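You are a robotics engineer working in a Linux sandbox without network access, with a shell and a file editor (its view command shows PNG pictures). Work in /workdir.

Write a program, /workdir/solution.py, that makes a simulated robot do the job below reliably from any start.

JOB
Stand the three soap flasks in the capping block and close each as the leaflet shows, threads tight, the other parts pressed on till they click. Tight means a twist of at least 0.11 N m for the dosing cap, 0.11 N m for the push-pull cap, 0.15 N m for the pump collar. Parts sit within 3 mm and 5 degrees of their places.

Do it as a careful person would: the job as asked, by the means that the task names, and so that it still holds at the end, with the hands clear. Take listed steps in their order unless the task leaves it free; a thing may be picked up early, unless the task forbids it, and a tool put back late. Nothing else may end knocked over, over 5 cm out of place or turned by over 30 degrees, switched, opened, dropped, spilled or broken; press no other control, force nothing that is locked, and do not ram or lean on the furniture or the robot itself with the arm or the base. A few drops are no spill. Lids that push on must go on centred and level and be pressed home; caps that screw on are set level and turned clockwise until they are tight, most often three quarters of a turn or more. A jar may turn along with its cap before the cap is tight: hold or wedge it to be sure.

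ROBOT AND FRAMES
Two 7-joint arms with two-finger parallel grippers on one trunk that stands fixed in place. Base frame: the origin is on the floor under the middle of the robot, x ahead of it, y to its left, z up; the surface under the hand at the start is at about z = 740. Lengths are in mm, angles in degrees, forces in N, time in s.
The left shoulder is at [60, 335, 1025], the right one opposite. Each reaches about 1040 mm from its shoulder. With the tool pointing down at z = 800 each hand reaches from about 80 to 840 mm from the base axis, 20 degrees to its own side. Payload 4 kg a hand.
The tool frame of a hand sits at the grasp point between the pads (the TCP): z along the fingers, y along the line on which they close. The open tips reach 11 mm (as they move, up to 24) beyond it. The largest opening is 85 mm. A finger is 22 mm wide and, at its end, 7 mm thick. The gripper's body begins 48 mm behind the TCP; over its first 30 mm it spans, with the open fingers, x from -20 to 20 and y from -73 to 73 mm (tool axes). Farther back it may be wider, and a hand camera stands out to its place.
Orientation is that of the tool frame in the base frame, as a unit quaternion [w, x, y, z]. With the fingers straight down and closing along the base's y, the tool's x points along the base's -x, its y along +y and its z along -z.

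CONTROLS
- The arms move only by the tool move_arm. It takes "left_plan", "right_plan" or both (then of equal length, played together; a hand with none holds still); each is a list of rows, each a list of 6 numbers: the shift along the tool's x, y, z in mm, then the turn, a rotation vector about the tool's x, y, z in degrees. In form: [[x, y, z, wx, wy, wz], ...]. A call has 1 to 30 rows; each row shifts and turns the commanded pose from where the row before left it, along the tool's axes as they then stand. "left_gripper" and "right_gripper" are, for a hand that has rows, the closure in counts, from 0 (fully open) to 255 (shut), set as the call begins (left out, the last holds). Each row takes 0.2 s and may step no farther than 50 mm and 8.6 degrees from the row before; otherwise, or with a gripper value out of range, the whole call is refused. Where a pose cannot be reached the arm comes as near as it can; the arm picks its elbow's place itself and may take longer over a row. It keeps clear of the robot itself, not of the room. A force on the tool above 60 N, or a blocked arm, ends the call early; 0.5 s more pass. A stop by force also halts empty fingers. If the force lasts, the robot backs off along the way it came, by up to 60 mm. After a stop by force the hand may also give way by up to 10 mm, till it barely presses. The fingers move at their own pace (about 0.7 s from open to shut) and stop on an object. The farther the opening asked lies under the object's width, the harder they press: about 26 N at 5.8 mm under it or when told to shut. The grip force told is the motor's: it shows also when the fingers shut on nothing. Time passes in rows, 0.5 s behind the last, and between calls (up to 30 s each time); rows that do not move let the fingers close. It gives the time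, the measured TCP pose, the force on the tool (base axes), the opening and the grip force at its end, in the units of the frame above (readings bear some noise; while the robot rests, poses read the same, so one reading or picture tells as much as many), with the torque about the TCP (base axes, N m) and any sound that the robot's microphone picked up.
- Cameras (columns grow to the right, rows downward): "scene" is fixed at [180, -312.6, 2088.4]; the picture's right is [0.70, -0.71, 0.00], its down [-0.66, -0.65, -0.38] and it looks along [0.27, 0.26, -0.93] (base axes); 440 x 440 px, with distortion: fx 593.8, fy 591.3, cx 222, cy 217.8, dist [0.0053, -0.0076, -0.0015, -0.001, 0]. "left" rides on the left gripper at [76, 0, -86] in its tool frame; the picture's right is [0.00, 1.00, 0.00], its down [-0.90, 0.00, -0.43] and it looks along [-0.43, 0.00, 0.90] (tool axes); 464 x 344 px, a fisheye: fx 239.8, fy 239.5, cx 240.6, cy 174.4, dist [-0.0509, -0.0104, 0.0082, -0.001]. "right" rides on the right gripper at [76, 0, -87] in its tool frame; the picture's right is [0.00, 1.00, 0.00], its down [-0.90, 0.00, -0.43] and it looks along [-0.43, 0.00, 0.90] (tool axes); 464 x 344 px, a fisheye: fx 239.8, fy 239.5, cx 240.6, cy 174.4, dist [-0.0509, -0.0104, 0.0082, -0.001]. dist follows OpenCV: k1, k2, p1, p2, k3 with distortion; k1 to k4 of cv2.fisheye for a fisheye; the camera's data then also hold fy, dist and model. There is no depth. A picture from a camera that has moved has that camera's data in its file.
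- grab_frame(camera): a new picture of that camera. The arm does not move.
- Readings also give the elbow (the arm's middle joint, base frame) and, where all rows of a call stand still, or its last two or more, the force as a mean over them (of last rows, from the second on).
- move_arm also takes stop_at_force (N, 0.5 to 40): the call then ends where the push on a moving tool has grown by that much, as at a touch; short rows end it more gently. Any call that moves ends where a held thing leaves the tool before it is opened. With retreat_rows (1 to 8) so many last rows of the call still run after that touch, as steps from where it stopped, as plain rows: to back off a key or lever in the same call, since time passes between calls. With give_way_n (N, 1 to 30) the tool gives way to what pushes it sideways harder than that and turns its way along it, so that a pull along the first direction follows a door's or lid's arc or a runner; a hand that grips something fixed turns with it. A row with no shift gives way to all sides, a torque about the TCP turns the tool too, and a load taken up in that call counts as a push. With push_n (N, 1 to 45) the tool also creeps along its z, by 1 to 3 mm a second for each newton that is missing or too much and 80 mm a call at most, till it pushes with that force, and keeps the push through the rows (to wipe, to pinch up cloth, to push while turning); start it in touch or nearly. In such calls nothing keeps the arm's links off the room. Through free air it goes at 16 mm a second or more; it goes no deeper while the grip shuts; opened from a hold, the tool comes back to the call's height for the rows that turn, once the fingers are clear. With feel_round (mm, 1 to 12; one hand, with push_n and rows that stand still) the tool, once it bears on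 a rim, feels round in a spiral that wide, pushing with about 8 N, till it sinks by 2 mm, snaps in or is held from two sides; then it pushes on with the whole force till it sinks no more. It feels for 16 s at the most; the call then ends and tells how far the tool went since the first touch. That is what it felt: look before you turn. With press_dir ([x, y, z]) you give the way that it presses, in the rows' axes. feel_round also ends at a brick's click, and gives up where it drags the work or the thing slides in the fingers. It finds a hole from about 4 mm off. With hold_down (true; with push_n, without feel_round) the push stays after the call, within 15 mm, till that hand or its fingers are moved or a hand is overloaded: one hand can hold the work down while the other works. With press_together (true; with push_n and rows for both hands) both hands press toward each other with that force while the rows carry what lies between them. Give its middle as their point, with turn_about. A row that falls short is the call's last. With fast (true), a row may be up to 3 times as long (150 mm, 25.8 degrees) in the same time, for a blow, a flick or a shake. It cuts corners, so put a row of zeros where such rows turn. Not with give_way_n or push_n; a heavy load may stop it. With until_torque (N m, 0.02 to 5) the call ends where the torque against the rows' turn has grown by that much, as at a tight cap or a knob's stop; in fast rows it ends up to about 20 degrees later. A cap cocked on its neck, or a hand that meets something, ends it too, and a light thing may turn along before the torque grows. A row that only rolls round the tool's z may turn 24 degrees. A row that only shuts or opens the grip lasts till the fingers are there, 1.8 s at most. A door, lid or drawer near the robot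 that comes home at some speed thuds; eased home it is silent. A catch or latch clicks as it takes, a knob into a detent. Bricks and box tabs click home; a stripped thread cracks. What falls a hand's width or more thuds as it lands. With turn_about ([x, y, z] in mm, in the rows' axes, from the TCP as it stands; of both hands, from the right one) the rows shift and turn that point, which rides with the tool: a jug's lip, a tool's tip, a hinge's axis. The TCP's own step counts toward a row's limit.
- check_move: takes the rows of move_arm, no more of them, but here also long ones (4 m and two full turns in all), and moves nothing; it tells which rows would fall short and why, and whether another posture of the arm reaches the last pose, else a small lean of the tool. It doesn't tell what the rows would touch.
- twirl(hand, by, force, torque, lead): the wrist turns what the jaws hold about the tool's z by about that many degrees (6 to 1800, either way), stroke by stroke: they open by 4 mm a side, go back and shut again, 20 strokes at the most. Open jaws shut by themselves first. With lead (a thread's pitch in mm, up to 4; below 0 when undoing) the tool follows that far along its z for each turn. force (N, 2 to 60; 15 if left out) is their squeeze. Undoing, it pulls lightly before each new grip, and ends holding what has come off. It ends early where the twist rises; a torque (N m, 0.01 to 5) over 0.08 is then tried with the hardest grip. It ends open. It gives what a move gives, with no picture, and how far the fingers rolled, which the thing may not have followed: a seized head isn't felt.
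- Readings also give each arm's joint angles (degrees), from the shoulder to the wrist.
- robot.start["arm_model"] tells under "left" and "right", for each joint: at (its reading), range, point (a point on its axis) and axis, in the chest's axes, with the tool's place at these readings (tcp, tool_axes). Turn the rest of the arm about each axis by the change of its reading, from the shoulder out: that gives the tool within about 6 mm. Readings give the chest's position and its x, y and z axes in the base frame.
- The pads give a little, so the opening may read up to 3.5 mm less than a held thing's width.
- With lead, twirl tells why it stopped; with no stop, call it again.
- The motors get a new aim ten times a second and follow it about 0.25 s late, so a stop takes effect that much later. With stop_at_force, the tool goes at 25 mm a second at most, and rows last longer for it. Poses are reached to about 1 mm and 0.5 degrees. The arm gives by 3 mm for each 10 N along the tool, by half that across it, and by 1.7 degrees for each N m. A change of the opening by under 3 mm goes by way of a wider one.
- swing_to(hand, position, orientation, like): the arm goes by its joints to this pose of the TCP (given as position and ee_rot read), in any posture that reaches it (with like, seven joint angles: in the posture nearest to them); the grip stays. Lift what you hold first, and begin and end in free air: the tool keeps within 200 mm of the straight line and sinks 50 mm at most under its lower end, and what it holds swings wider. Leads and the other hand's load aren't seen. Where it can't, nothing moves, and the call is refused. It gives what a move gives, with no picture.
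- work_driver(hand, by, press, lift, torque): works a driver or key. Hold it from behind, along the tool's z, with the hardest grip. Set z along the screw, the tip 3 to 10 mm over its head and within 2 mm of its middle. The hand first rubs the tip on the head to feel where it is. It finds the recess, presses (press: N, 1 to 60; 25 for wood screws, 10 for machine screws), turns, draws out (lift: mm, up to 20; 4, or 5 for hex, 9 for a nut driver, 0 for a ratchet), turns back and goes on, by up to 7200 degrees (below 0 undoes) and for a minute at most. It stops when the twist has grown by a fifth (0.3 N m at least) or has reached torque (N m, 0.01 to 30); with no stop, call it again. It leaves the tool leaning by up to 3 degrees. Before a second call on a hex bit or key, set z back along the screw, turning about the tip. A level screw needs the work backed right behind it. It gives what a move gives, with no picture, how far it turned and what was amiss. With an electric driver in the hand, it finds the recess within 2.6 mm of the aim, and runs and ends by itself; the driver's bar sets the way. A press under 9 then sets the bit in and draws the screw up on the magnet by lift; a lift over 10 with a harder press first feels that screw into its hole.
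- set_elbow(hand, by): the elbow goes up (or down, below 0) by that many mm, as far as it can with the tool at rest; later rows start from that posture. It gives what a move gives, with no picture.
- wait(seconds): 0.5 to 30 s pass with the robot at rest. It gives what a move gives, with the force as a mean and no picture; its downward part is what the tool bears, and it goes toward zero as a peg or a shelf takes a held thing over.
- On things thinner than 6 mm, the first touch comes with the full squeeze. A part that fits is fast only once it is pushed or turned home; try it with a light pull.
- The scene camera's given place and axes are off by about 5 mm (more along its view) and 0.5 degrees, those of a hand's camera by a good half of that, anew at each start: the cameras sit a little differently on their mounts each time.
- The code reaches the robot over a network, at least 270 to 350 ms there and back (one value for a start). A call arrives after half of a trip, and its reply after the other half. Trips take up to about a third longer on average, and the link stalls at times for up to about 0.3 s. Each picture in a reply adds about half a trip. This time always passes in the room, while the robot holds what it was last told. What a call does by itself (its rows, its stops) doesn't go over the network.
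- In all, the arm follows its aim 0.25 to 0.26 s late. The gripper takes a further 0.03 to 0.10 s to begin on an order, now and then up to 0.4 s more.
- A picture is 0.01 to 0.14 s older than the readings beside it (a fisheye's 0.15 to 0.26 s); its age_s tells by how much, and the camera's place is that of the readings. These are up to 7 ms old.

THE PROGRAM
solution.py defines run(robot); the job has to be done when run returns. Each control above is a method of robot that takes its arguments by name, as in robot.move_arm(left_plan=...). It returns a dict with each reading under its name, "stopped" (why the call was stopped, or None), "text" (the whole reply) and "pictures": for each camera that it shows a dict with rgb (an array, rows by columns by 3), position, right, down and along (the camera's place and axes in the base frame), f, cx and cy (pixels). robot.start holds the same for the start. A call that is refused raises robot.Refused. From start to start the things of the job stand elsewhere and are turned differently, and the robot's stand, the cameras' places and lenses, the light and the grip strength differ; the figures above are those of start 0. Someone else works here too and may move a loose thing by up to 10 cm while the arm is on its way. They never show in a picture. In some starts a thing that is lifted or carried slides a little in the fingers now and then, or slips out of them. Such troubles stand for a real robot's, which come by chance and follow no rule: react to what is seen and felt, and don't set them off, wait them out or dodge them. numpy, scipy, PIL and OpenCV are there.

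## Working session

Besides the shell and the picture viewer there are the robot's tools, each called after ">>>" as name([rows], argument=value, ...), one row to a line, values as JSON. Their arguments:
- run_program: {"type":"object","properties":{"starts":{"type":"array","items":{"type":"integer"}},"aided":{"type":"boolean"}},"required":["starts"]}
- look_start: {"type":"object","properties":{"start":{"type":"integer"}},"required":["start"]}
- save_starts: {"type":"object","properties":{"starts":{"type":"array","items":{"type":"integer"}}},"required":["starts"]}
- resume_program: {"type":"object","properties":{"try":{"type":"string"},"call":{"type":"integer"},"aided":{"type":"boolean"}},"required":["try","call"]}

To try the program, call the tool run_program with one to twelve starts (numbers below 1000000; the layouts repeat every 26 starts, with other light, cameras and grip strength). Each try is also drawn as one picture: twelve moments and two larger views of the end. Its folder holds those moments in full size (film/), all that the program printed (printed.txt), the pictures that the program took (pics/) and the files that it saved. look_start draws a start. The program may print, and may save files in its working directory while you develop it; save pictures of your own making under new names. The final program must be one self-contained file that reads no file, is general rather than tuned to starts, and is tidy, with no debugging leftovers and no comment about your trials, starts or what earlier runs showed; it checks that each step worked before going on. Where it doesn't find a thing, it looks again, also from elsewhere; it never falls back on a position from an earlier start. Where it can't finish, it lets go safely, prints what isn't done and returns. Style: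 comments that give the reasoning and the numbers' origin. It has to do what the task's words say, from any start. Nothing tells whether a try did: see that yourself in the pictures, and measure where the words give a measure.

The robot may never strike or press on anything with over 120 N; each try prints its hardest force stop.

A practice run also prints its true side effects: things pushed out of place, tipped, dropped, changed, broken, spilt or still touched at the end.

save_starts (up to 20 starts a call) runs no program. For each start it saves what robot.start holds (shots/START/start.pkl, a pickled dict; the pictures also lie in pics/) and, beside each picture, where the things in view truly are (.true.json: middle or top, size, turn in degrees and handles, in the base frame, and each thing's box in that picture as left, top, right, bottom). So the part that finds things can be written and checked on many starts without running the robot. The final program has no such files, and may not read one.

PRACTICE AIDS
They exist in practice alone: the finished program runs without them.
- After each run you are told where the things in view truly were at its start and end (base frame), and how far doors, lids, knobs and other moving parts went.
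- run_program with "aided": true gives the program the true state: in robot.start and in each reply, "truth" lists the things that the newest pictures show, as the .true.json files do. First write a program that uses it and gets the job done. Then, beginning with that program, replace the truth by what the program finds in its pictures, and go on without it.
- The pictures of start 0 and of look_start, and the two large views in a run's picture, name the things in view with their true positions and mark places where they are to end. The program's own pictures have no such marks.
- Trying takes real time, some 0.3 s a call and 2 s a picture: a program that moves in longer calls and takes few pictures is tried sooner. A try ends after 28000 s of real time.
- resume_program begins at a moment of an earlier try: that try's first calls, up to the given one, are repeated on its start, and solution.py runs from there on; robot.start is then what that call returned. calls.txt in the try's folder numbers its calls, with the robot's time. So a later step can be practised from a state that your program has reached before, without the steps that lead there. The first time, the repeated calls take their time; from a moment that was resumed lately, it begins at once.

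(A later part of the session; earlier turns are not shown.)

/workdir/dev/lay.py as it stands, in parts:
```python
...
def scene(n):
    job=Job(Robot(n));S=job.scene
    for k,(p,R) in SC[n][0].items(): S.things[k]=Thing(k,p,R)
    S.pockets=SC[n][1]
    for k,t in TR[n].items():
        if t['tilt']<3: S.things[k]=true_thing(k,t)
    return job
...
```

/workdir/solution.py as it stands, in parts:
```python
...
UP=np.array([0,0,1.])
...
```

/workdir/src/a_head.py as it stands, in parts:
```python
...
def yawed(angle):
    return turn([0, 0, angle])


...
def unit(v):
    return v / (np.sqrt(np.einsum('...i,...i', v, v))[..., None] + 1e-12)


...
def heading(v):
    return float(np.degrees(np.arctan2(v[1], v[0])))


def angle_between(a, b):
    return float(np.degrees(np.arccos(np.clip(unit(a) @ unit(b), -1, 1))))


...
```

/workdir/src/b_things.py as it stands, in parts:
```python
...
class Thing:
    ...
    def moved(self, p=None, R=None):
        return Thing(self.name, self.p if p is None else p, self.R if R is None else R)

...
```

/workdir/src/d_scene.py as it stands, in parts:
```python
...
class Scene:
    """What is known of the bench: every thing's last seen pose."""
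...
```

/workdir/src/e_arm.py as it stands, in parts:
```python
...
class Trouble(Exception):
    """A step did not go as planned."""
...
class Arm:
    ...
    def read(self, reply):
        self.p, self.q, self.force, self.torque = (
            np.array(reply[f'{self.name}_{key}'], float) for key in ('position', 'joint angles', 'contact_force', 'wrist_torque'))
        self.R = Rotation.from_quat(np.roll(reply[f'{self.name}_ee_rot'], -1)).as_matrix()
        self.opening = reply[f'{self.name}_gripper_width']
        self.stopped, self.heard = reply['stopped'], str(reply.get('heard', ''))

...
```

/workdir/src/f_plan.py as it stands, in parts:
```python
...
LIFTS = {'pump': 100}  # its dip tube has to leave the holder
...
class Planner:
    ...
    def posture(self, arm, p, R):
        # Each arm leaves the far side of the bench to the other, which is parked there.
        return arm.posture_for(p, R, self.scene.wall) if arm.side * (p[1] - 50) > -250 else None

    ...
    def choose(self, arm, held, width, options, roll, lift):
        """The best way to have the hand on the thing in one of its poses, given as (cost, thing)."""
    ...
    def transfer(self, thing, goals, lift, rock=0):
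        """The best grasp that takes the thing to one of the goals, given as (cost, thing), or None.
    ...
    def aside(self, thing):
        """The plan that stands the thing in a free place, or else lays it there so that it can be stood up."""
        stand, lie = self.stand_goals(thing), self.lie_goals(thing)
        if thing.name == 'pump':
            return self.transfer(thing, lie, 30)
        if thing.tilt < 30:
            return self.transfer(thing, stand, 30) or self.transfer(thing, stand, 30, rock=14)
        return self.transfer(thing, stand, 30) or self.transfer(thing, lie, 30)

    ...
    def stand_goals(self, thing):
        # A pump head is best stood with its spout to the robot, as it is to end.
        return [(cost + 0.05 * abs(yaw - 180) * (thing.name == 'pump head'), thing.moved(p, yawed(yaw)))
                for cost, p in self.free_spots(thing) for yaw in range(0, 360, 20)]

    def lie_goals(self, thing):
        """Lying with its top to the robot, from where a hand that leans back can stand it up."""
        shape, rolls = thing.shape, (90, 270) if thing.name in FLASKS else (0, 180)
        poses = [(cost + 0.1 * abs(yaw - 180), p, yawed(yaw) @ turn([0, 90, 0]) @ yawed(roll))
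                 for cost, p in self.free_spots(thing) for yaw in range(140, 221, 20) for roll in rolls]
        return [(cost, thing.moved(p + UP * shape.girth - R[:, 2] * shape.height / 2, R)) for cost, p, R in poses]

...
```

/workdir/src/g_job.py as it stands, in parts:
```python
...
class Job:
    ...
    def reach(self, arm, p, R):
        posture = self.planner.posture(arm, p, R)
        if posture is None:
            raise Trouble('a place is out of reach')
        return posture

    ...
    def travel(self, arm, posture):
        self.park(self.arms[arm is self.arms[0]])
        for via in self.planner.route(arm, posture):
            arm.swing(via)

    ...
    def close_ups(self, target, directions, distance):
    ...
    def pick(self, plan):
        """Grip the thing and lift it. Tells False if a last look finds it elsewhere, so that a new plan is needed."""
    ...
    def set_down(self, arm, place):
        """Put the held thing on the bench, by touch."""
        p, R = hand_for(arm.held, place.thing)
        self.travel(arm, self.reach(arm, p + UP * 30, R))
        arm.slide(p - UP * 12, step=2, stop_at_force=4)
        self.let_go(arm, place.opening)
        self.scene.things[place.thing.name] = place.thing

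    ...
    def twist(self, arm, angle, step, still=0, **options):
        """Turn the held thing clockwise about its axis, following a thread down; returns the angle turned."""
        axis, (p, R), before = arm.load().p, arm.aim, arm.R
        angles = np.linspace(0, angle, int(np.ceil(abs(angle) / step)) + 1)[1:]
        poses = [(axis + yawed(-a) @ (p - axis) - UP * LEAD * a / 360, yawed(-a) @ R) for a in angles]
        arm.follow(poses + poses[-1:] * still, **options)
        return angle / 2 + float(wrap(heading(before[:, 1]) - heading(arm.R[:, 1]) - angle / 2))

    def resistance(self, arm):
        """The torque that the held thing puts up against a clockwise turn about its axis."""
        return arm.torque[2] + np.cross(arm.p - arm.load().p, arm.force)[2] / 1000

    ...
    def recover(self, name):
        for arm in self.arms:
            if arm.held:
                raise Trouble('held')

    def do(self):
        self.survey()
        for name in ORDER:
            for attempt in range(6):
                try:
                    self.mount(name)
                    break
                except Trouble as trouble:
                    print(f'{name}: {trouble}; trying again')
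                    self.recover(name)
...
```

```bash
cd /workdir && python - <<'E'
p='/workdir/src/f_plan.py';s=open(p).read()
s=s.replace('''        # A pump head is best''','''        if thing.name == 'pump':  # it stands only in its holder
            return [(0, thing.moved(self.scene['tube'].p + 3 * UP, yawed(yaw))) for yaw in range(0, 360, 20)]
        # A pump head is best''')
s=s.replace('''        stand, lie = self.stand_goals(thing), self.lie_goals(thing)
        if thing.name == 'pump':
            return self.transfer(thing, lie, 30)
''','''        stand, lie = self.stand_goals(thing), self.lie_goals(thing)
        if thing.name == 'pump':
            return self.transfer(thing, lie, 30) if thing.tilt > 30 else None
''')
open(p,'w').write(s)
p='/workdir/src/g_job.py';s=open(p).read()
s=s.replace('''        self.travel(arm, self.reach(arm, p + UP * 30, R))
''','''        self.travel(arm, self.reach(arm, p + UP * (LIFTS.get(place.thing.name, 25) if place.thing.tilt < 30 else 25), R))
''')
s=s.replace('''            if arm.held:
                raise Trouble('held')
''','''            if arm.held:
                self.put_down(arm)

    def put_down(self, arm):
        """Set what the hand holds on a free place, as it is gripped."""
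        load, planner = arm.load(), self.planner
        for goals in (planner.stand_goals(load), planner.lie_goals(load)):
            place = planner.choose(arm, arm.held, arm.opening, goals, arm.q[6], 30)
            if place:
                return self.set_down(arm, place)
        raise Trouble(f'there is no place to set the {load.name} down')
''')
open(p,'w').write(s)
E
cat > dev/tail.py <<'E'


# ======== DEV ONLY
import pickle, sys, time, traceback
np.set_printoptions(precision=1, suppress=True, linewidth=200)
LONG = {'laundry soap flask': 'blue flask', 'dish soap flask': 'green flask', 'hand soap flask': 'pink flask', 'pump body': 'pump',
        'pouring insert': 'insert', 'push-pull nozzle': 'nozzle', 'pump collar': 'collar', 'closure board': 'board', 'closure leaflet': 'leaflet'}
D = dict(looks=[], lines=[], t=0, n=0, truth={}, job=None, step='')
def note(*a): D['lines'].append(f"{D['n']} t{D['t']:.0f} " + ' '.join(str(x) for x in a))
def true_thing(n, t):
    c = np.array(t['centre'], float); R = yawed(t['yaw'])
    if n == 'pump head': R = yawed(t['yaw'] - 90); c = c - R @ [9.5, 0, 0]
    if n == 'board': return Thing(n, [c[0], c[1], 740], yawed(t['yaw'] + 90))
    if n == 'leaflet': R = yawed(t['yaw'] + 90); return Thing(n, np.r_[c[:2], 740] - R @ [96, 0, 0], R)
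    return Thing(n, np.r_[c[:2], c[2] - SHAPES[n].height / 2 if t['tilt'] > 1 else t['foot_top_z'][0]], R)
class Spy:
    def __init__(s, robot): s.r = robot; s.Refused = robot.Refused; s.start = robot.start
    def __getattr__(s, k):
        def f(**a):
            D['n'] += 1
            try: r = getattr(s.r, k)(**a)
            except s.Refused as e: note('REFUSED', k, e); raise
            if k == 'grab_frame':
                D['pic'] = r['pictures'][a['camera']]; D['seen'] = {LONG.get(t['name'], t['name']): t for t in r.get('truth') or []}; D['truth'].update(D['seen'])
                return r
            D['t'] = r['t']; h = a.get('hand') or ('left' if 'left_plan' in a else 'right')
            fr = sys._getframe(); who = []
            while fr:
                if fr.f_code.co_name not in ('f', 'call', 'follow', 'swing', 'slide') and not fr.f_code.co_name.startswith('_'): who.append(fr.f_code.co_name)
                fr = fr.f_back
            arm = D['job'].arms[h == 'right']
            note(' .', k[:2], h[0], '<'.join(who[:2]), len(a.get(h + '_plan', [])), r[h + '_position'], 'e', np.array(r[h + '_position']) - arm.aim[0], 'F', r[h + '_contact_force'], 'Tz', r[h + '_wrist_torque'][2],
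                 'w', r[h + '_gripper_width'], r[h + '_gripper_force'], r.get('heard', ''), str(r['stopped'] or '')[:110], '' if 'like' not in a or np.abs(np.array(a['like']) - r[h + '_joint angles']).max() < 10 else ('POSTURE', np.array(a['like']), r[h + '_joint angles']))
            return r
        return f
_look0 = Arm.look
def _look(arm):
    v = _look0(arm); tag = sys._getframe(1).f_code.co_name; S = D['job'].scene; pic = dict(D['pic'])
    pic['rgb'] = cv2.imencode('.png', pic['rgb'])[1]
    D['looks'].append(dict(tag=tag, step=D['step'], n=D['n'], arm=arm.name, pic=pic, p=arm.p, R=arm.R, opening=arm.opening, truth=D['seen'], mount=arm.camera.mount, cast=arm.camera.cast,
                           held=arm.held and (arm.held.name, arm.held.p, arm.held.R), scene={k: (t.p, t.R, t.match) for k, t in S.things.items()}, mounted=list(S.mounted), pockets=S.pockets))
    n = arm.held.name if arm.held else D['step']
    if n in D['seen'] and n in S.things and tag != 'overview':
        t = D['seen'][n]; b = arm.load() if arm.held else S[n]; e = true_thing(n, t).p - b.p if t['tilt'] < 30 else np.array(t['centre']) - b.middle
        note('LOOK', tag, n, 'true-belief', e, 'tool', e @ arm.R, 'tilt', t['tilt'], 'yaw', t['yaw'], 'foot', t['foot_top_z'][0])
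    return v
Arm.look = _look
def _wrap(cls, name, before=None, after=None):
    f = getattr(cls, name)
    def _g(s, *a, **k):
        if before: before(s, *a)
        r = f(s, *a, **k)
        if after: after(s, r, *a)
        return r
    setattr(cls, name, _g)
def _step(job, name): D['step'] = name; note('== MOUNT', name)
_wrap(Job, 'mount', _step)
def _plan(job, plan):
    D['step'] = plan.held.name
    note('PICK', plan.held.name, plan.arm.name, 'lean %.0f/%.0f cost %.0f open %.0f' % (angle_between(plan.pick.posture.R[:, 2], -UP), angle_between(plan.place.posture.R[:, 2], -UP), plan.cost, plan.pick.opening), 'from', plan.pick.thing.p, 'tilt %.0f' % plan.pick.thing.tilt, 'to', plan.place.thing.p, 'held', plan.held.p)
_wrap(Job, 'pick', _plan)
def _tracked(S, r, name, *a):
    t = D['seen'].get(name) if 'seen' in D else None
    note('TRACK', name, r and ('match %.2f' % r.match), (r and t and t['tilt'] < 30) and ('err', r.p - true_thing(name, t).p))
_wrap(Scene, 'track', None, _tracked)
_wrap(Job, 'resistance', None, lambda job, r, *a: note('TORQUE %.2f' % r))
_wrap(Job, 'twist', None, lambda job, r, *a: abs(r) > 6 and note('TWIST %.0f' % r))
_print = print
def print(*a): note('PRINT', *a); _print(f"[{D['n']} t{D['t']:.0f}]", *[str(x)[:110] for x in a])
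_init0 = Job.__init__
def _init(job, robot): D['job'] = job; _init0(job, robot)
Job.__init__ = _init
_run0 = run
def run(robot):
    t0 = time.process_time()
    try: _run0(Spy(robot))
    except Exception: print(traceback.format_exc()[-100:]); note(traceback.format_exc())
    finally:
        note('END cpu %.0f' % (time.process_time() - t0))
        open('trace.txt', 'w').write('\n'.join(D['lines']) + '\n'); pickle.dump(D['looks'], open('looks.pkl', 'wb'))
E
cat > dev/x1.py <<'E'
# experiment: truth backs up the survey and the search; extra turn after tight
def _fix(job, r):
    S = job.scene
    for n, t in D['truth'].items():
        g = true_thing(n, t); e = S[n].p - g.p
        if t['tilt'] < 3 and (np.abs(e).max() > (12 if n == 'leaflet' else 3) or S[n].tilt > 3): note('FIX', n, e, round(S[n].tilt)); S.things[n] = g
    note('BLOCK', S['block'].p, heading(S['block'].R[:, 0]))
_wrap(Job, 'survey', None, _fix)
def _search(job, name):
    was = job.scene[name]; D['seen'].pop(name, 0)
    job.close_ups(was.middle, [yawed(a) @ unit(np.array([-1., 0, 1.4])) for a in (-70, 0, 70)], 260)
    t = D['truth'][name]; print('search', name, np.array(t['centre']) - was.middle, 'tilt', t['tilt'])
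    if t['tilt'] > 5: raise SystemExit
    job.scene.things[name] = true_thing(name, t)
    if np.linalg.norm(job.scene[name].p - was.p) < 3: D['blind'] = name
Job.search = _search
_track1 = Scene.track
def _track(S, name, views):
    was = S[name]; r = _track1(S, name, views); t = D['seen'].get(name)
    if t and t['tilt'] > 5: S.things[name] = was; return None
    if t and np.linalg.norm(true_thing(name, t).p - was.p) < 8 and (r is None or np.linalg.norm(true_thing(name, t).p - r.p) > 2.5):
        note('FIXTRACK', name); r = S.things[name] = true_thing(name, t).moved(R=was.R)
    return r
Scene.track = _track
def _more(job, ok, arm, name):
    if ok:
        for i in range(4): job.twist(arm, 3, 1.5, still=2); job.resistance(arm)
_wrap(Job, 'tighten', None, _more)
_do0 = Job.do
def _do(job):
    try: _do0(job)
    except SystemExit: return
    c = job.scene['block'].at([0, 0, 130])
    job.close_ups(c, [yawed(a) @ unit(np.array([-1., 0, .6])) for a in (-35, 35)], 220)
Job.do = _do
E
cat > dev/build.sh <<'E'
#!/bin/bash
# build.sh [dev files...]
cd /workdir; cat src/?_*.py > solution.py
for f in "$@"; do cat dev/$f.py >> solution.py; done
python -c "compile(open('solution.py').read(),'s','exec')" && wc -l solution.py
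E
chmod +x dev/build.sh; dev/build.sh tail x1
```

```text
1636 solution.py
```

>>> run_program(starts=[0,2,4,5,6,7,8,11,12,15,16,19], aided=true)

```text
start 0: the program ran to its end; ended at 691 s after 310 calls; force stops 0; side effects: none; picture: runs/021_start0/film.png
truly, at the start (base frame, mm): laundry soap flask middle [619.0, 311.0, 800.0], turned -8.0 degrees; dish soap flask middle [510.0, 414.0, 800.0], turned -93.0 degrees; hand soap flask middle [706.0, 233.0, 800.0], turned -177.0 degrees; pump body middle [701.0, -259.0, 811.0], turned -90.0 degrees; pouring insert middle [708.0, 84.0, 753.0], turned -89.0 degrees; dosing cap middle [800.0, -216.0, 760.0], turned 60.0 degrees; push-pull cap middle [363.0, -44.0, 758.0], turned -80.0 degrees; push-pull nozzle middle [457.0, 15.0, 749.0], turned -148.0 degrees; dust cover middle [471.0, 100.0, 754.0], turned -159.0 degrees; pump collar middle [591.0, -338.0, 749.0], turned 144.0 degrees; pump head middle [559.0, -267.0, 762.0], turned -105.0 degrees; closure board middle [633.0, -197.0, 789.0], turned -90.0 degrees
truly, at the end (base frame, mm): laundry soap flask middle [610.0, 185.0, 808.0], turned -91.0 degrees; dish soap flask middle [610.0, 99.0, 808.0], turned -89.0 degrees; hand soap flask middle [610.0, 16.0, 808.0], turned 89.0 degrees; pump body middle [610.0, 16.0, 841.0], turned -45.0 degrees; dosing cap middle [610.0, 185.0, 874.0], turned -125.0 degrees; push-pull cap middle [610.0, 99.0, 871.0], turned 76.0 degrees; dust cover middle [610.0, 99.0, 886.0], turned -161.0 degrees; pump collar middle [610.0, 16.0, 864.0], turned -16.0 degrees; pump head middle [600.0, 16.0, 899.0], turned -90.0 degrees; closure leaflet middle [870.0, 46.0, 873.0], turned -92.0 degrees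; closure board middle [632.0, -198.0, 789.0], turned -91.0 degrees

start 2: the program ran to its end; ended at 709 s after 287 calls; force stops 0; side effects: none; picture: runs/021_start2/film.png
truly, at the start (base frame, mm): laundry soap flask middle [758.0, 361.0, 800.0], turned -147.0 degrees; dish soap flask middle [698.0, 189.0, 800.0], turned 116.0 degrees; hand soap flask middle [621.0, 321.0, 800.0], turned -78.0 degrees; pump body middle [701.0, -359.0, 811.0], turned -90.0 degrees; pouring insert middle [491.0, -368.0, 753.0], turned -46.0 degrees; dosing cap middle [699.0, -121.0, 760.0], turned 37.0 degrees; push-pull cap middle [653.0, -484.0, 758.0], turned 162.0 degrees; push-pull nozzle middle [486.0, -297.0, 749.0], turned 99.0 degrees; dust cover middle [466.0, -60.0, 754.0], turned -56.0 degrees; pump collar middle [856.0, -193.0, 749.0], turned 6.0 degrees; pump head middle [606.0, -351.0, 762.0], turned 104.0 degrees; closure board middle [633.0, -297.0, 789.0], turned -90.0 degrees
truly, at the end (base frame, mm): laundry soap flask middle [610.0, 84.0, 808.0], turned -90.0 degrees; dish soap flask middle [610.0, -1.0, 808.0], turned 90.0 degrees; hand soap flask middle [611.0, -85.0, 808.0], turned -90.0 degrees; pump body middle [610.0, -85.0, 841.0], turned -59.0 degrees; dosing cap middle [610.0, 84.0, 874.0], turned -119.0 degrees; push-pull cap middle [610.0, -1.0, 871.0], turned -51.0 degrees; dust cover middle [610.0, -1.0, 886.0], turned -43.0 degrees; pump collar middle [611.0, -85.0, 864.0], turned 166.0 degrees; pump head middle [601.0, -85.0, 899.0], turned -91.0 degrees; closure leaflet middle [858.0, 76.0, 873.0], turned -93.0 degrees; closure board middle [632.0, -297.0, 789.0], turned -90.0 degrees
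[94 t255] dosing cap: the robot refused a move (it found no way there; nothing moved); trying again

start 4: the program ran to its end; ended at 797 s after 343 calls; force stops 0; side effects: none; picture: runs/021_start4/film.png
truly, at the start (base frame, mm): laundry soap flask middle [691.0, 201.0, 800.0], turned -111.0 degrees; dish soap flask middle [629.0, 404.0, 800.0], turned -145.0 degrees; hand soap flask middle [587.0, 129.0, 800.0], turned 122.0 degrees; pump body middle [794.0, -385.0, 811.0], turned -94.0 degrees; pouring insert middle [616.0, 33.0, 753.0], turned 45.0 degrees; dosing cap middle [796.0, -113.0, 760.0], turned 96.0 degrees; push-pull cap middle [531.0, -295.0, 758.0], turned 177.0 degrees; push-pull nozzle middle [524.0, -23.0, 749.0], turned 117.0 degrees; dust cover middle [753.0, -257.0, 764.0], turned 179.0 degrees; pump collar middle [888.0, -263.0, 749.0], turned -76.0 degrees; pump head middle [682.0, -284.0, 762.0], turned -89.0 degrees; closure board middle [731.0, -318.0, 789.0], turned -94.0 degrees
truly, at the end (base frame, mm): laundry soap flask middle [710.0, 84.0, 808.0], turned 89.0 degrees; dish soap flask middle [710.0, -1.0, 808.0], turned 90.0 degrees; hand soap flask middle [710.0, -84.0, 808.0], turned 89.0 degrees; pump body middle [710.0, -85.0, 841.0], turned -69.0 degrees; dosing cap middle [710.0, 84.0, 874.0], turned -44.0 degrees; push-pull cap middle [710.0, -1.0, 871.0], turned 58.0 degrees; dust cover middle [710.0, -1.0, 886.0], turned -163.0 degrees; pump collar middle [710.0, -84.0, 864.0], turned 111.0 degrees; pump head middle [700.0, -85.0, 899.0], turned -91.0 degrees; closure leaflet middle [975.0, 19.0, 873.0], turned -85.0 degrees; closure board middle [731.0, -318.0, 789.0], turned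 -94.0 degrees
[160 t409] search push-pull cap [59.1 18.2 -0. ] tilt 0

start 5: the program ran to its end; ended at 719 s after 288 calls; force stops 0; side effects: none; picture: runs/021_start5/film.png
truly, at the start (base frame, mm): laundry soap flask middle [672.0, 270.0, 800.0], turned -123.0 degrees; dish soap flask middle [714.0, 442.0, 800.0], turned -149.0 degrees; hand soap flask middle [421.0, 321.0, 800.0], turned -145.0 degrees; pump body middle [746.0, -318.0, 811.0], turned -93.0 degrees; pouring insert middle [579.0, 114.0, 753.0], turned -112.0 degrees; dosing cap middle [587.0, -334.0, 770.0], turned 110.0 degrees; push-pull cap middle [895.0, -388.0, 758.0], turned -26.0 degrees; push-pull nozzle middle [928.0, -202.0, 749.0], turned 176.0 degrees; dust cover middle [583.0, 18.0, 754.0], turned -16.0 degrees; pump collar middle [485.0, -289.0, 749.0], turned -147.0 degrees; pump head middle [638.0, -112.0, 752.0], turned -123.0 degrees; closure board middle [681.0, -253.0, 789.0], turned -93.0 degrees
truly, at the end (base frame, mm): laundry soap flask middle [659.0, 135.0, 808.0], turned -91.0 degrees; dish soap flask middle [661.0, 50.0, 808.0], turned 89.0 degrees; hand soap flask middle [660.0, -35.0, 808.0], turned -90.0 degrees; pump body middle [660.0, -35.0, 841.0], turned -80.0 degrees; dosing cap middle [659.0, 135.0, 874.0], turned 122.0 degrees; push-pull cap middle [661.0, 50.0, 871.0], turned -99.0 degrees; dust cover middle [661.0, 50.0, 886.0], turned -6.0 degrees; pump collar middle [660.0, -35.0, 864.0], turned 93.0 degrees; pump head middle [651.0, -35.0, 899.0], turned -90.0 degrees; closure leaflet middle [900.0, 102.0, 873.0], turned -92.0 degrees; closure board middle [680.0, -252.0, 789.0], turned -93.0 degrees

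start 6: the program ran to its end; ended at 756 s after 321 calls; force stops 0; side effects: none; picture: runs/021_start6/film.png
truly, at the start (base frame, mm): laundry soap flask middle [648.0, 391.0, 800.0], turned 21.0 degrees; dish soap flask middle [494.0, 226.0, 800.0], turned -126.0 degrees; hand soap flask middle [565.0, 169.0, 800.0], turned 95.0 degrees; pump body middle [737.0, -248.0, 811.0], turned -94.0 degrees; pouring insert middle [523.0, -231.0, 753.0], turned 113.0 degrees; dosing cap middle [750.0, 28.0, 760.0], turned -128.0 degrees; push-pull cap middle [943.0, -220.0, 758.0], turned -157.0 degrees; dust cover middle [542.0, -21.0, 754.0], turned -54.0 degrees; pump collar middle [536.0, 73.0, 749.0], turned 60.0 degrees; pump head middle [614.0, -253.0, 762.0], turned 118.0 degrees; closure board middle [673.0, -181.0, 789.0], turned -94.0 degrees
truly, at the end (base frame, mm): laundry soap flask middle [659.0, 184.0, 808.0], turned -92.0 degrees; dish soap flask middle [660.0, 101.0, 808.0], turned -91.0 degrees; hand soap flask middle [660.0, 16.0, 808.0], turned 89.0 degrees; pump body middle [660.0, 15.0, 841.0], turned -67.0 degrees; dosing cap middle [659.0, 184.0, 874.0], turned 31.0 degrees; push-pull cap middle [660.0, 101.0, 871.0], turned 78.0 degrees; dust cover middle [660.0, 101.0, 886.0], turned -45.0 degrees; pump collar middle [660.0, 16.0, 864.0], turned -133.0 degrees; pump head middle [650.0, 16.0, 899.0], turned -92.0 degrees; closure leaflet middle [910.0, 64.0, 873.0], turned -89.0 degrees; closure board middle [673.0, -181.0, 789.0], turned -94.0 degrees

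start 7: the program ran to its end; ended at 809 s after 366 calls; force stops 0; side effects: none; picture: runs/021_start7/film.png
truly, at the start (base frame, mm): laundry soap flask middle [670.0, 291.0, 800.0], turned -74.0 degrees; dish soap flask middle [518.0, 162.0, 800.0], turned 177.0 degrees; hand soap flask middle [674.0, 401.0, 800.0], turned 179.0 degrees; pump body middle [751.0, -359.0, 811.0], turned -90.0 degrees; pouring insert middle [702.0, -286.0, 763.0], turned 34.0 degrees; dosing cap middle [837.0, -266.0, 760.0], turned 93.0 degrees; push-pull cap middle [529.0, 47.0, 758.0], turned -120.0 degrees; push-pull nozzle middle [481.0, -322.0, 749.0], turned -137.0 degrees; dust cover middle [849.0, -332.0, 754.0], turned 27.0 degrees; pump collar middle [769.0, -103.0, 749.0], turned -167.0 degrees; pump head middle [513.0, -251.0, 752.0], turned 27.0 degrees; closure board middle [683.0, -297.0, 789.0], turned -90.0 degrees
truly, at the end (base frame, mm): laundry soap flask middle [660.0, 85.0, 808.0], turned -91.0 degrees; dish soap flask middle [661.0, 0.0, 808.0], turned 90.0 degrees; hand soap flask middle [660.0, -85.0, 808.0], turned 90.0 degrees; pump body middle [660.0, -85.0, 841.0], turned -76.0 degrees; dosing cap middle [660.0, 85.0, 874.0], turned -57.0 degrees; push-pull cap middle [661.0, 0.0, 871.0], turned 47.0 degrees; push-pull nozzle middle [661.0, 0.0, 885.0], turned -68.0 degrees; dust cover middle [661.0, 0.0, 886.0], turned 56.0 degrees; pump collar middle [660.0, -85.0, 864.0], turned 1.0 degrees; pump head middle [650.0, -85.0, 899.0], turned -91.0 degrees; closure leaflet middle [917.0, 26.0, 873.0], turned -92.0 degrees; closure board middle [683.0, -297.0, 789.0], turned -90.0 degrees
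[91 t207] green flask: the green flask would not go on; trying again

start 8: the program ran to its end; ended at 695 s after 299 calls; force stops 0; side effects: none; picture: runs/021_start8/film.png
truly, at the start (base frame, mm): laundry soap flask middle [550.0, 255.0, 800.0], turned -136.0 degrees; dish soap flask middle [516.0, 489.0, 800.0], turned 129.0 degrees; hand soap flask middle [719.0, 423.0, 800.0], turned 44.0 degrees; pump body middle [751.0, -259.0, 811.0], turned -90.0 degrees; pouring insert middle [634.0, -70.0, 753.0], turned -35.0 degrees; dosing cap middle [572.0, 154.0, 760.0], turned -61.0 degrees; push-pull cap middle [447.0, 126.0, 758.0], turned -118.0 degrees; push-pull nozzle middle [742.0, 104.0, 749.0], turned -49.0 degrees; dust cover middle [662.0, -188.0, 764.0], turned -71.0 degrees; pump collar middle [846.0, -138.0, 749.0], turned 98.0 degrees; pump head middle [520.0, -307.0, 752.0], turned 3.0 degrees; closure board middle [683.0, -197.0, 789.0], turned -90.0 degrees
truly, at the end (base frame, mm): laundry soap flask middle [659.0, 185.0, 808.0], turned -91.0 degrees; dish soap flask middle [661.0, 99.0, 808.0], turned 89.0 degrees; hand soap flask middle [660.0, 15.0, 808.0], turned -90.0 degrees; pump body middle [660.0, 14.0, 841.0], turned -58.0 degrees; dosing cap middle [659.0, 185.0, 874.0], turned 125.0 degrees; push-pull cap middle [661.0, 99.0, 871.0], turned 18.0 degrees; dust cover middle [661.0, 99.0, 886.0], turned -42.0 degrees; pump collar middle [660.0, 15.0, 864.0], turned -66.0 degrees; pump head middle [712.0, -86.0, 748.0], turned 106.0 degrees; closure board middle [682.0, -196.0, 789.0], turned -90.0 degrees
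[287 t659] pump head: the pump head slipped out of the fingers; trying again
[299 t694] search pump head [192.5 211.5  -4. ] tilt 73

start 11: the program ran to its end; ended at 639 s after 280 calls; force stops 0; side effects: none; picture: runs/021_start11/film.png
truly, at the start (base frame, mm): laundry soap flask middle [675.0, 203.0, 800.0], turned -51.0 degrees; dish soap flask middle [522.0, 204.0, 800.0], turned -152.0 degrees; hand soap flask middle [556.0, 378.0, 800.0], turned -71.0 degrees; pump body middle [691.0, -347.0, 811.0], turned -86.0 degrees; pouring insert middle [466.0, -356.0, 753.0], turned -165.0 degrees; dosing cap middle [832.0, -463.0, 760.0], turned -137.0 degrees; push-pull cap middle [444.0, -49.0, 758.0], turned 91.0 degrees; push-pull nozzle middle [424.0, -413.0, 749.0], turned 154.0 degrees; dust cover middle [827.0, -330.0, 754.0], turned 98.0 degrees; pump collar middle [489.0, 9.0, 749.0], turned -64.0 degrees; pump head middle [612.0, -193.0, 762.0], turned -122.0 degrees; closure board middle [619.0, -289.0, 789.0], turned -86.0 degrees
truly, at the end (base frame, mm): laundry soap flask middle [610.0, 85.0, 808.0], turned -91.0 degrees; dish soap flask middle [611.0, -1.0, 808.0], turned -90.0 degrees; hand soap flask middle [609.0, -86.0, 808.0], turned -91.0 degrees; pump body middle [610.0, -85.0, 841.0], turned -55.0 degrees; dosing cap middle [610.0, 85.0, 874.0], turned 86.0 degrees; push-pull cap middle [611.0, -1.0, 871.0], turned -137.0 degrees; push-pull nozzle middle [611.0, -1.0, 885.0], turned -135.0 degrees; dust cover middle [611.0, -1.0, 886.0], turned 115.0 degrees; pump collar middle [609.0, -86.0, 864.0], turned 98.0 degrees; pump head middle [600.0, -85.0, 899.0], turned -89.0 degrees; closure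 leaflet middle [866.0, -35.0, 873.0], turned -85.0 degrees; closure board middle [619.0, -289.0, 789.0], turned -86.0 degrees

start 12: the program ran to its end; ended at 763 s after 330 calls; force stops 0; side effects: none; picture: runs/021_start12/film.png
truly, at the start (base frame, mm): laundry soap flask middle [742.0, 204.0, 800.0], turned 14.0 degrees; dish soap flask middle [539.0, 174.0, 800.0], turned 157.0 degrees; hand soap flask middle [561.0, 60.0, 800.0], turned -44.0 degrees; pump body middle [751.0, -309.0, 811.0], turned -90.0 degrees; pouring insert middle [707.0, -94.0, 753.0], turned 124.0 degrees; dosing cap middle [928.0, -297.0, 760.0], turned 31.0 degrees; push-pull cap middle [631.0, -276.0, 768.0], turned -108.0 degrees; push-pull nozzle middle [557.0, -74.0, 749.0], turned 94.0 degrees; dust cover middle [485.0, -6.0, 754.0], turned -99.0 degrees; pump collar middle [538.0, -320.0, 749.0], turned 45.0 degrees; pump head middle [771.0, -26.0, 752.0], turned -62.0 degrees; closure board middle [683.0, -247.0, 789.0], turned -90.0 degrees
truly, at the end (base frame, mm): laundry soap flask middle [660.0, 135.0, 808.0], turned -92.0 degrees; dish soap flask middle [660.0, 51.0, 808.0], turned 90.0 degrees; hand soap flask middle [660.0, -35.0, 808.0], turned -91.0 degrees; pump body middle [660.0, -34.0, 841.0], turned -65.0 degrees; dosing cap middle [660.0, 135.0, 874.0], turned -97.0 degrees; push-pull cap middle [660.0, 51.0, 871.0], turned 30.0 degrees; dust cover middle [660.0, 51.0, 886.0], turned -90.0 degrees; pump collar middle [660.0, -35.0, 864.0], turned -120.0 degrees; pump head middle [650.0, -34.0, 899.0], turned -90.0 degrees; closure leaflet middle [920.0, -29.0, 873.0], turned -92.0 degrees; closure board middle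 [683.0, -247.0, 789.0], turned -90.0 degrees

start 15: the program ran to its end; ended at 711 s after 301 calls; force stops 0; side effects: none; picture: runs/021_start15/film.png
truly, at the start (base frame, mm): laundry soap flask middle [582.0, 410.0, 800.0], turned -25.0 degrees; dish soap flask middle [543.0, 281.0, 800.0], turned 114.0 degrees; hand soap flask middle [691.0, 379.0, 800.0], turned 4.0 degrees; pump body middle [701.0, -259.0, 811.0], turned -90.0 degrees; pouring insert middle [513.0, -308.0, 753.0], turned 29.0 degrees; dosing cap middle [851.0, -96.0, 760.0], turned 97.0 degrees; push-pull cap middle [726.0, -341.0, 758.0], turned 118.0 degrees; push-pull nozzle middle [522.0, 82.0, 749.0], turned -162.0 degrees; dust cover middle [681.0, -8.0, 754.0], turned -157.0 degrees; pump collar middle [471.0, -232.0, 749.0], turned -119.0 degrees; pump head middle [626.0, -359.0, 752.0], turned -31.0 degrees; closure board middle [633.0, -197.0, 789.0], turned -90.0 degrees; closure leaflet middle [867.0, 180.0, 873.0], turned -82.0 degrees
truly, at the end (base frame, mm): laundry soap flask middle [609.0, 185.0, 808.0], turned -92.0 degrees; dish soap flask middle [611.0, 99.0, 808.0], turned 90.0 degrees; hand soap flask middle [610.0, 15.0, 808.0], turned -92.0 degrees; pump body middle [610.0, 15.0, 841.0], turned -60.0 degrees; dosing cap middle [609.0, 185.0, 874.0], turned -55.0 degrees; push-pull cap middle [611.0, 99.0, 871.0], turned -18.0 degrees; dust cover middle [611.0, 99.0, 886.0], turned -146.0 degrees; pump collar middle [610.0, 15.0, 864.0], turned 100.0 degrees; pump head middle [600.0, 16.0, 899.0], turned -95.0 degrees; closure leaflet middle [867.0, 180.0, 873.0], turned -82.0 degrees; closure board middle [633.0, -197.0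, 789.0], turned -90.0 degrees

start 16: the program ran to its end; ended at 1355 s after 571 calls; force stops 0; side effects: none; picture: runs/021_start16/film.png
truly, at the start (base frame, mm): laundry soap flask middle [577.0, 447.0, 800.0], turned -153.0 degrees; dish soap flask middle [485.0, 349.0, 800.0], turned 5.0 degrees; hand soap flask middle [435.0, 127.0, 800.0], turned -14.0 degrees; pump body middle [623.0, -277.0, 811.0], turned -95.0 degrees; pouring insert middle [538.0, -11.0, 753.0], turned 166.0 degrees; dosing cap middle [666.0, 99.0, 760.0], turned 171.0 degrees; push-pull cap middle [522.0, -63.0, 758.0], turned -80.0 degrees; push-pull nozzle middle [401.0, 44.0, 749.0], turned -25.0 degrees; dust cover middle [885.0, -178.0, 754.0], turned -17.0 degrees; pump collar middle [770.0, -179.0, 749.0], turned -7.0 degrees; pump head middle [556.0, -138.0, 762.0], turned -131.0 degrees; closure board middle [561.0, -209.0, 789.0], turned -95.0 degrees; closure leaflet middle [845.0, 202.0, 873.0], turned -99.0 degrees
truly, at the end (base frame, mm): laundry soap flask middle [610.0, 185.0, 808.0], turned 90.0 degrees; dish soap flask middle [611.0, 100.0, 808.0], turned 90.0 degrees; hand soap flask middle [408.0, -30.0, 757.0], turned 77.0 degrees; pump body middle [376.0, -23.0, 756.0], turned 77.0 degrees; dosing cap middle [610.0, 185.0, 874.0], turned 5.0 degrees; push-pull cap middle [611.0, 100.0, 871.0], turned -177.0 degrees; push-pull nozzle middle [611.0, 100.0, 885.0], turned -21.0 degrees; dust cover middle [611.0, 100.0, 886.0], turned 11.0 degrees; pump collar middle [354.0, -18.0, 757.0], turned 77.0 degrees; pump head middle [471.0, 22.0, 752.0], turned -103.0 degrees; closure board middle [561.0, -209.0, 789.0], turned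 -95.0 degrees; closure leaflet middle [845.0, 202.0, 873.0], turned -99.0 degrees
[71 t189] green flask: the green flask slipped out of the fingers; trying again
[84 t222] search green flask [  24.1 -195.1   -0. ] tilt 0
[353 t816] pump head: the pump head would not go on; trying again
[395 t920] pump head: the pump head would not go on; trying again
[437 t1024] pump head: the pump head would not go on; trying again
[479 t1129] pump head: the pump head would not go on; trying again
[524 t1239] pump head: the pump head would not go on; trying again
[566 t1344] pump head: the pump head would not go on; trying again
[571 t1355] Not finished: the pump head could not be put in place

start 19: the program ran to its end; ended at 783 s after 332 calls; force stops 0; side effects: none; picture: runs/021_start19/film.png
truly, at the start (base frame, mm): laundry soap flask middle [546.0, 183.0, 800.0], turned 104.0 degrees; dish soap flask middle [730.0, 175.0, 800.0], turned 48.0 degrees; hand soap flask middle [827.0, 295.0, 800.0], turned 91.0 degrees; pump body middle [751.0, -309.0, 811.0], turned -90.0 degrees; pouring insert middle [524.0, -207.0, 753.0], turned 4.0 degrees; dosing cap middle [496.0, -282.0, 760.0], turned 14.0 degrees; push-pull cap middle [509.0, -146.0, 758.0], turned 93.0 degrees; push-pull nozzle middle [739.0, 108.0, 749.0], turned 56.0 degrees; dust cover middle [864.0, -247.0, 754.0], turned -48.0 degrees; pump collar middle [552.0, -396.0, 749.0], turned 7.0 degrees; pump head middle [648.0, -385.0, 752.0], turned -64.0 degrees; closure board middle [683.0, -247.0, 789.0], turned -90.0 degrees
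truly, at the end (base frame, mm): laundry soap flask middle [660.0, 136.0, 808.0], turned 89.0 degrees; dish soap flask middle [659.0, 49.0, 808.0], turned -90.0 degrees; hand soap flask middle [660.0, -35.0, 808.0], turned 89.0 degrees; pump body middle [660.0, -34.0, 841.0], turned -77.0 degrees; dosing cap middle [660.0, 136.0, 874.0], turned -92.0 degrees; push-pull cap middle [659.0, 49.0, 871.0], turned -105.0 degrees; dust cover middle [659.0, 49.0, 886.0], turned -31.0 degrees; pump collar middle [660.0, -35.0, 864.0], turned -140.0 degrees; pump head middle [650.0, -34.0, 899.0], turned -90.0 degrees; closure leaflet middle [929.0, 31.0, 873.0], turned -93.0 degrees; closure board middle [683.0, -247.0, 789.0], turned -90.0 degrees
```

```bash
cd /workdir; cd runs; grep -h "END\|BLOCK" 021_*/trace.txt | cut -d' ' -f3- | tr '\n' ';'; echo; grep "FIX\|POSTURE\|REFUSED" 021_*/trace.txt | cut -c1-220 | sed 's/021_start//; s/.trace.txt//' | awk '{print substr($0,1,60) " ... " substr($0,length($0)-100)}' | grep -v "  \. sw" | head -40; grep -c POSTURE 021_*/trace.txt | tr '\n' ' '; echo; awk '/MOUNT pump head/{f=1} f' 021_start16/trace.txt | head -32 | cut -c1-230
```

```text
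BLOCK [612.1 100.3 740. ] -0.11411975706237994;END cpu 69;BLOCK [610.8  -0.6 740. ] -0.18098258003386256;END cpu 57;BLOCK [661.4  50.  740. ] 0.0221274343547516;END cpu 73;BLOCK [611.4  99.5 740. ] -0.05236348438264154;END cpu 67;BLOCK [611.7 100.2 740. ] -0.18524480502858387;END cpu 102;BLOCK [661.9  50.5 740. ] -0.31216113526831246;END cpu 66;BLOCK [611.1  -0.6 740. ] -0.06456598959574328;END cpu 63;BLOCK [710.9  -0.9 740. ] -0.2721287486028701;END cpu 73;BLOCK [660.5  49.2 740. ] -0.23484783823171893;END cpu 84;BLOCK [661.3 100.4 740. ] -0.03407193162209361;END cpu 72;BLOCK [661.9  -0.7 740. ] -0.20490648401463019;END cpu 60;BLOCK [660.2 100.4 740. ] -0.2006292439527605;END cpu 74;
0:21 t49 FIX push-pull cap [-5.9  2.7  2.5] 52 ... 0:21 t49 FIX push-pull cap [-5.9  2.7  2.5] 52
0:47 t127 FIXTRACK green flask ... 0:47 t127 FIXTRACK green flask
0:114 t254 FIXTRACK dosing cap ... 0:114 t254 FIXTRACK dosing cap
0:247 t543 FIXTRACK collar ... 0:247 t543 FIXTRACK collar
11:54 t148 FIXTRACK pink flask ... 11:54 t148 FIXTRACK pink flask
11:261 t593 FIXTRACK pump head ... 11:261 t593 FIXTRACK pump head
12:20 t49 FIX dust cover [-5.2  8.5  8.2] 31 ... 12:20 t49 FIX dust cover [-5.2  8.5  8.2] 31
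12:249 t578 FIXTRACK pump ... 12:249 t578 FIXTRACK pump
12:265 t611 FIXTRACK collar ... 12:265 t611 FIXTRACK collar
15:20 t50 FIX leaflet [15.8  4.7  0. ] 0 ... 15:20 t50 FIX leaflet [15.8  4.7  0. ] 0
15:237 t555 FIXTRACK collar ... 15:237 t555 FIXTRACK collar
16:22 t53 FIX leaflet [14.3  3.   0. ] 0 ... 16:22 t53 FIX leaflet [14.3  3.   0. ] 0
16:273 t629 FIXTRACK collar ... 16:273 t629 FIXTRACK collar
19:21 t52 FIX pump head [1.1 5.2 1.6] 10 ... 19:21 t52 FIX pump head [1.1 5.2 1.6] 10
19:21 t52 FIX leaflet [12.4 -2.2  0. ] 0 ... 19:21 t52 FIX leaflet [12.4 -2.2  0. ] 0
19:270 t631 FIXTRACK collar ... 19:270 t631 FIXTRACK collar
2:55 t151 FIXTRACK pink flask ... 2:55 t151 FIXTRACK pink flask
2:94 t255 REFUSED swing_to it found no way there; nothing mo ... 2:94 t255 REFUSED swing_to it found no way there; nothing moved
2:268 t658 FIXTRACK pump head ... 2:268 t658 FIXTRACK pump head
4:99 t273 FIXTRACK dosing cap ... 4:99 t273 FIXTRACK dosing cap
4:269 t630 FIXTRACK collar ... 4:269 t630 FIXTRACK collar
5:223 t560 FIXTRACK collar ... 5:223 t560 FIXTRACK collar
6:22 t52 FIX push-pull cap [-1.8  0.4 16.5] 168 ... 6:22 t52 FIX push-pull cap [-1.8  0.4 16.5] 168
6:22 t52 FIX dust cover [-3.5  8.3  5.2] 23 ... 6:22 t52 FIX dust cover [-3.5  8.3  5.2] 23
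6:225 t527 FIXTRACK dust cover ... 6:225 t527 FIXTRACK dust cover
6:241 t561 FIXTRACK pump ... 6:241 t561 FIXTRACK pump
6:257 t594 FIXTRACK collar ... 6:257 t594 FIXTRACK collar
7:288 t613 FIXTRACK pump ... 7:288 t613 FIXTRACK pump
7:304 t647 FIXTRACK collar ... 7:304 t647 FIXTRACK collar
8:20 t50 FIX leaflet [ 75.3 321.6   0. ] 0 ... 8:20 t50 FIX leaflet [ 75.3 321.6   0. ] 0
8:235 t533 FIXTRACK collar ... 8:235 t533 FIXTRACK collar
8:281 t645 FIXTRACK pump head ... 8:281 t645 FIXTRACK pump head
021_start0/trace.txt:0 021_start11/trace.txt:0 021_start12/trace.txt:0 021_start15/trace.txt:0 021_start16/trace.txt:0 021_start19/trace.txt:0 021_start2/trace.txt:0 021_start4/trace.txt:0 021_start5/trace.txt:0 021_start6/trace.txt:0 021_start7/trace.txt:0 021_start8/trace.txt:1 
314 t728 == MOUNT pump head
314 t728 PICK pump head right lean 0/0 cost 6 open 40 from [ 563.  -144.1  749.5] tilt 0 to [610.3  13.8 887. ] held [ 0.   0.  37.6]
315 t730  . mo r set_opening<pick 1 [609.5, 14.2, 920.9] e [-0.6 -0.4 -0. ] F [0.2, -0.4, -0.3] Tz 0.04 w 39.3 0.1   
316 t733  . sw r travel<pick 0 [609.5, 14.6, 980.2] e [0.  0.4 0.2] F [0.8, -0.4, 0.3] Tz -0.01 w 39.3 0.0   
317 t738  . sw r travel<pick 0 [563.1, -144.3, 980.4] e [ 0.1 -0.2  0.4] F [-0.1, 1.0, -1.0] Tz 0.01 w 39.3 0.1   
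318 t740  . sw r travel<pick 0 [563.0, -144.2, 821.4] e [-0.  -0.1 -0.1] F [0.6, -0.2, 0.3] Tz 0.02 w 39.3 0.1   
319 t740 LOOK pick pump head true-belief [0.2 0.8 0.5] tool [-0.4 -0.7 -0.5] tilt 0 yaw -131.0 foot 750.0
319 t740 TRACK pump head match 0.44 ('err', array([-1.7,  0.6, -0.5]))
320 t742  . sw r pick<fetch 0 [561.6, -142.3, 806.6] e [0.1 0.4 0.1] F [-0.6, -0.7, 0.0] Tz 0.0 w 39.3 0.1   
321 t744  . mo r pick<fetch 5 [561.3, -142.7, 786.6] e [-0.2 -0.  -0.5] F [-0.2, -0.3, 0.7] Tz -0.01 w 39.3 0.1   
322 t745  . mo r set_opening<grip 1 [561.7, -142.6, 787.1] e [ 0.2  0.1 -0. ] F [0.3, 0.3, 0.2] Tz 0.0 w 26.2 22.2   
323 t746  . mo r rise<pick 2 [561.9, -143.0, 821.5] e [ 0.4 -0.3 -0. ] F [-0.1, -0.5, -0.3] Tz 0.0 w 26.2 22.2   
324 t748  . sw r travel<set_on 0 [562.2, -142.7, 940.8] e [0.3 0.3 0.8] F [0.5, -0.4, -0.1] Tz 0.03 w 26.2 21.6   
325 t751  . sw r travel<set_on 0 [610.6, 14.4, 961.4] e [0.4 0.6 0.3] F [-0.3, 0.0, 0.6] Tz 0.02 w 26.2 21.7   
326 t751 LOOK check_load pump head true-belief [ 1.8 -0.5 -0.3] tool [1.8 0.5 0.3] tilt 0 yaw -90.0 foot 924.0
327 t753  . sw r set_on<mount 0 [610.4, 13.9, 940.0] e [ 0.2  0.1 -0.1] F [-0.5, 0.2, -0.1] Tz 0.01 w 26.2 21.4   
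328 t757  . mo r set_on<mount 27 [612.0, 14.2, 928.0] e [ 1.8  0.4 19.9] F [1.2, -0.9, 0.6] Tz -0.04 w 26.2 21.5  stopped in row 18 (right hand): the force on the tool changed by as much as was asked; the commanded pose now  
329 t759  . mo r set_on<mount 1 [610.7, 14.0, 938.8] e [-1.3 -0.2 -1.3] F [1.2, -0.1, -1.5] Tz -0.06 w 26.2 21.6   
330 t760  . sw r set_on<mount 0 [611.8, 14.0, 939.8] e [ 0.   0.2 -0.3] F [0.0, 0.1, -2.0] Tz 0.01 w 26.2 21.8   
331 t765  . mo r set_on<mount 27 [612.6, 14.2, 928.0] e [ 0.8  0.4 19.9] F [0.5, -0.3, 0.3] Tz -0.02 w 26.2 21.5  stopped in row 21 (right hand): the force on the tool changed by as much as was asked; the commanded pose now  
332 t766  . mo r set_on<mount 1 [611.3, 13.8, 939.1] e [-1.3 -0.4 -1. ] F [-0.2, 0.0, -1.6] Tz 0.01 w 26.2 21.3   
333 t767  . sw r set_on<mount 0 [610.6, 15.7, 940.3] e [0.4 0.3 0.2] F [-0.2, -0.3, -3.0] Tz -0.01 w 26.2 22.1   
334 t772  . mo r set_on<mount 27 [611.3, 15.0, 928.6] e [ 1.1 -0.4 20.5] F [-0.1, 0.3, -0.8] Tz 0.02 w 26.2 21.3  stopped in row 21 (right hand): the force on the tool changed by as much as was asked; the commanded pose now  
335 t773  . mo r set_on<mount 1 [610.1, 15.3, 939.1] e [-1.2  0.3 -1. ] F [-0.1, 0.3, -2.3] Tz -0.01 w 26.2 22.2   
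336 t774  . sw r set_on<mount 0 [608.8, 13.9, 940.2] e [0.2 0.1 0.1] F [0.6, -0.9, -0.2] Tz 0.02 w 26.2 21.8   
337 t780  . mo r set_on<mount 27 [610.6, 13.9, 928.3] e [ 2.   0.1 20.2] F [0.2, 0.2, 0.8] Tz -0.02 w 26.2 21.7  stopped in row 23 (right hand): the force on the tool changed by as much as was asked; the commanded pose now  
338 t781  . mo r set_on<mount 1 [608.3, 13.9, 939.7] e [-2.3  0.  -0.4] F [0.3, 1.1, -1.6] Tz -0.02 w 26.2 21.8   
339 t782  . sw r set_on<mount 0 [610.6, 12.6, 940.2] e [0.4 0.4 0.1] F [0.2, -0.1, -1.8] Tz -0.01 w 26.2 21.5   
340 t788  . mo r set_on<mount 27 [612.8, 13.6, 927.7] e [ 2.6  1.4 19.6] F [0.9, 1.2, 1.5] Tz 0.01 w 26.2 21.8  stopped in row 23 (right hand): the force on the tool changed by as much as was asked; the commanded pose now  
341 t788  . mo r set_on<mount 1 [612.8, 13.0, 940.0] e [ 0.  -0.6 -0.1] F [0.8, 0.0, -2.3] Tz 0.0 w 26.2 21.7   
342 t790  . sw r set_on<mount 0 [612.5, 15.6, 940.1] e [ 0.2 -0.4  0. ] F [0.0, -0.2, -1.5] Tz 0.03 w 26.2 21.7   
343 t795  . mo r set_on<mount 27 [613.7, 15.8, 928.3] e [ 1.4 -0.2 20.2] F [0.3, -1.2, 0.3] Tz 0.01 w 26.2 21.8  stopped in row 21 (right hand): the force on the tool changed by as much as was asked; the commanded pose now  
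```

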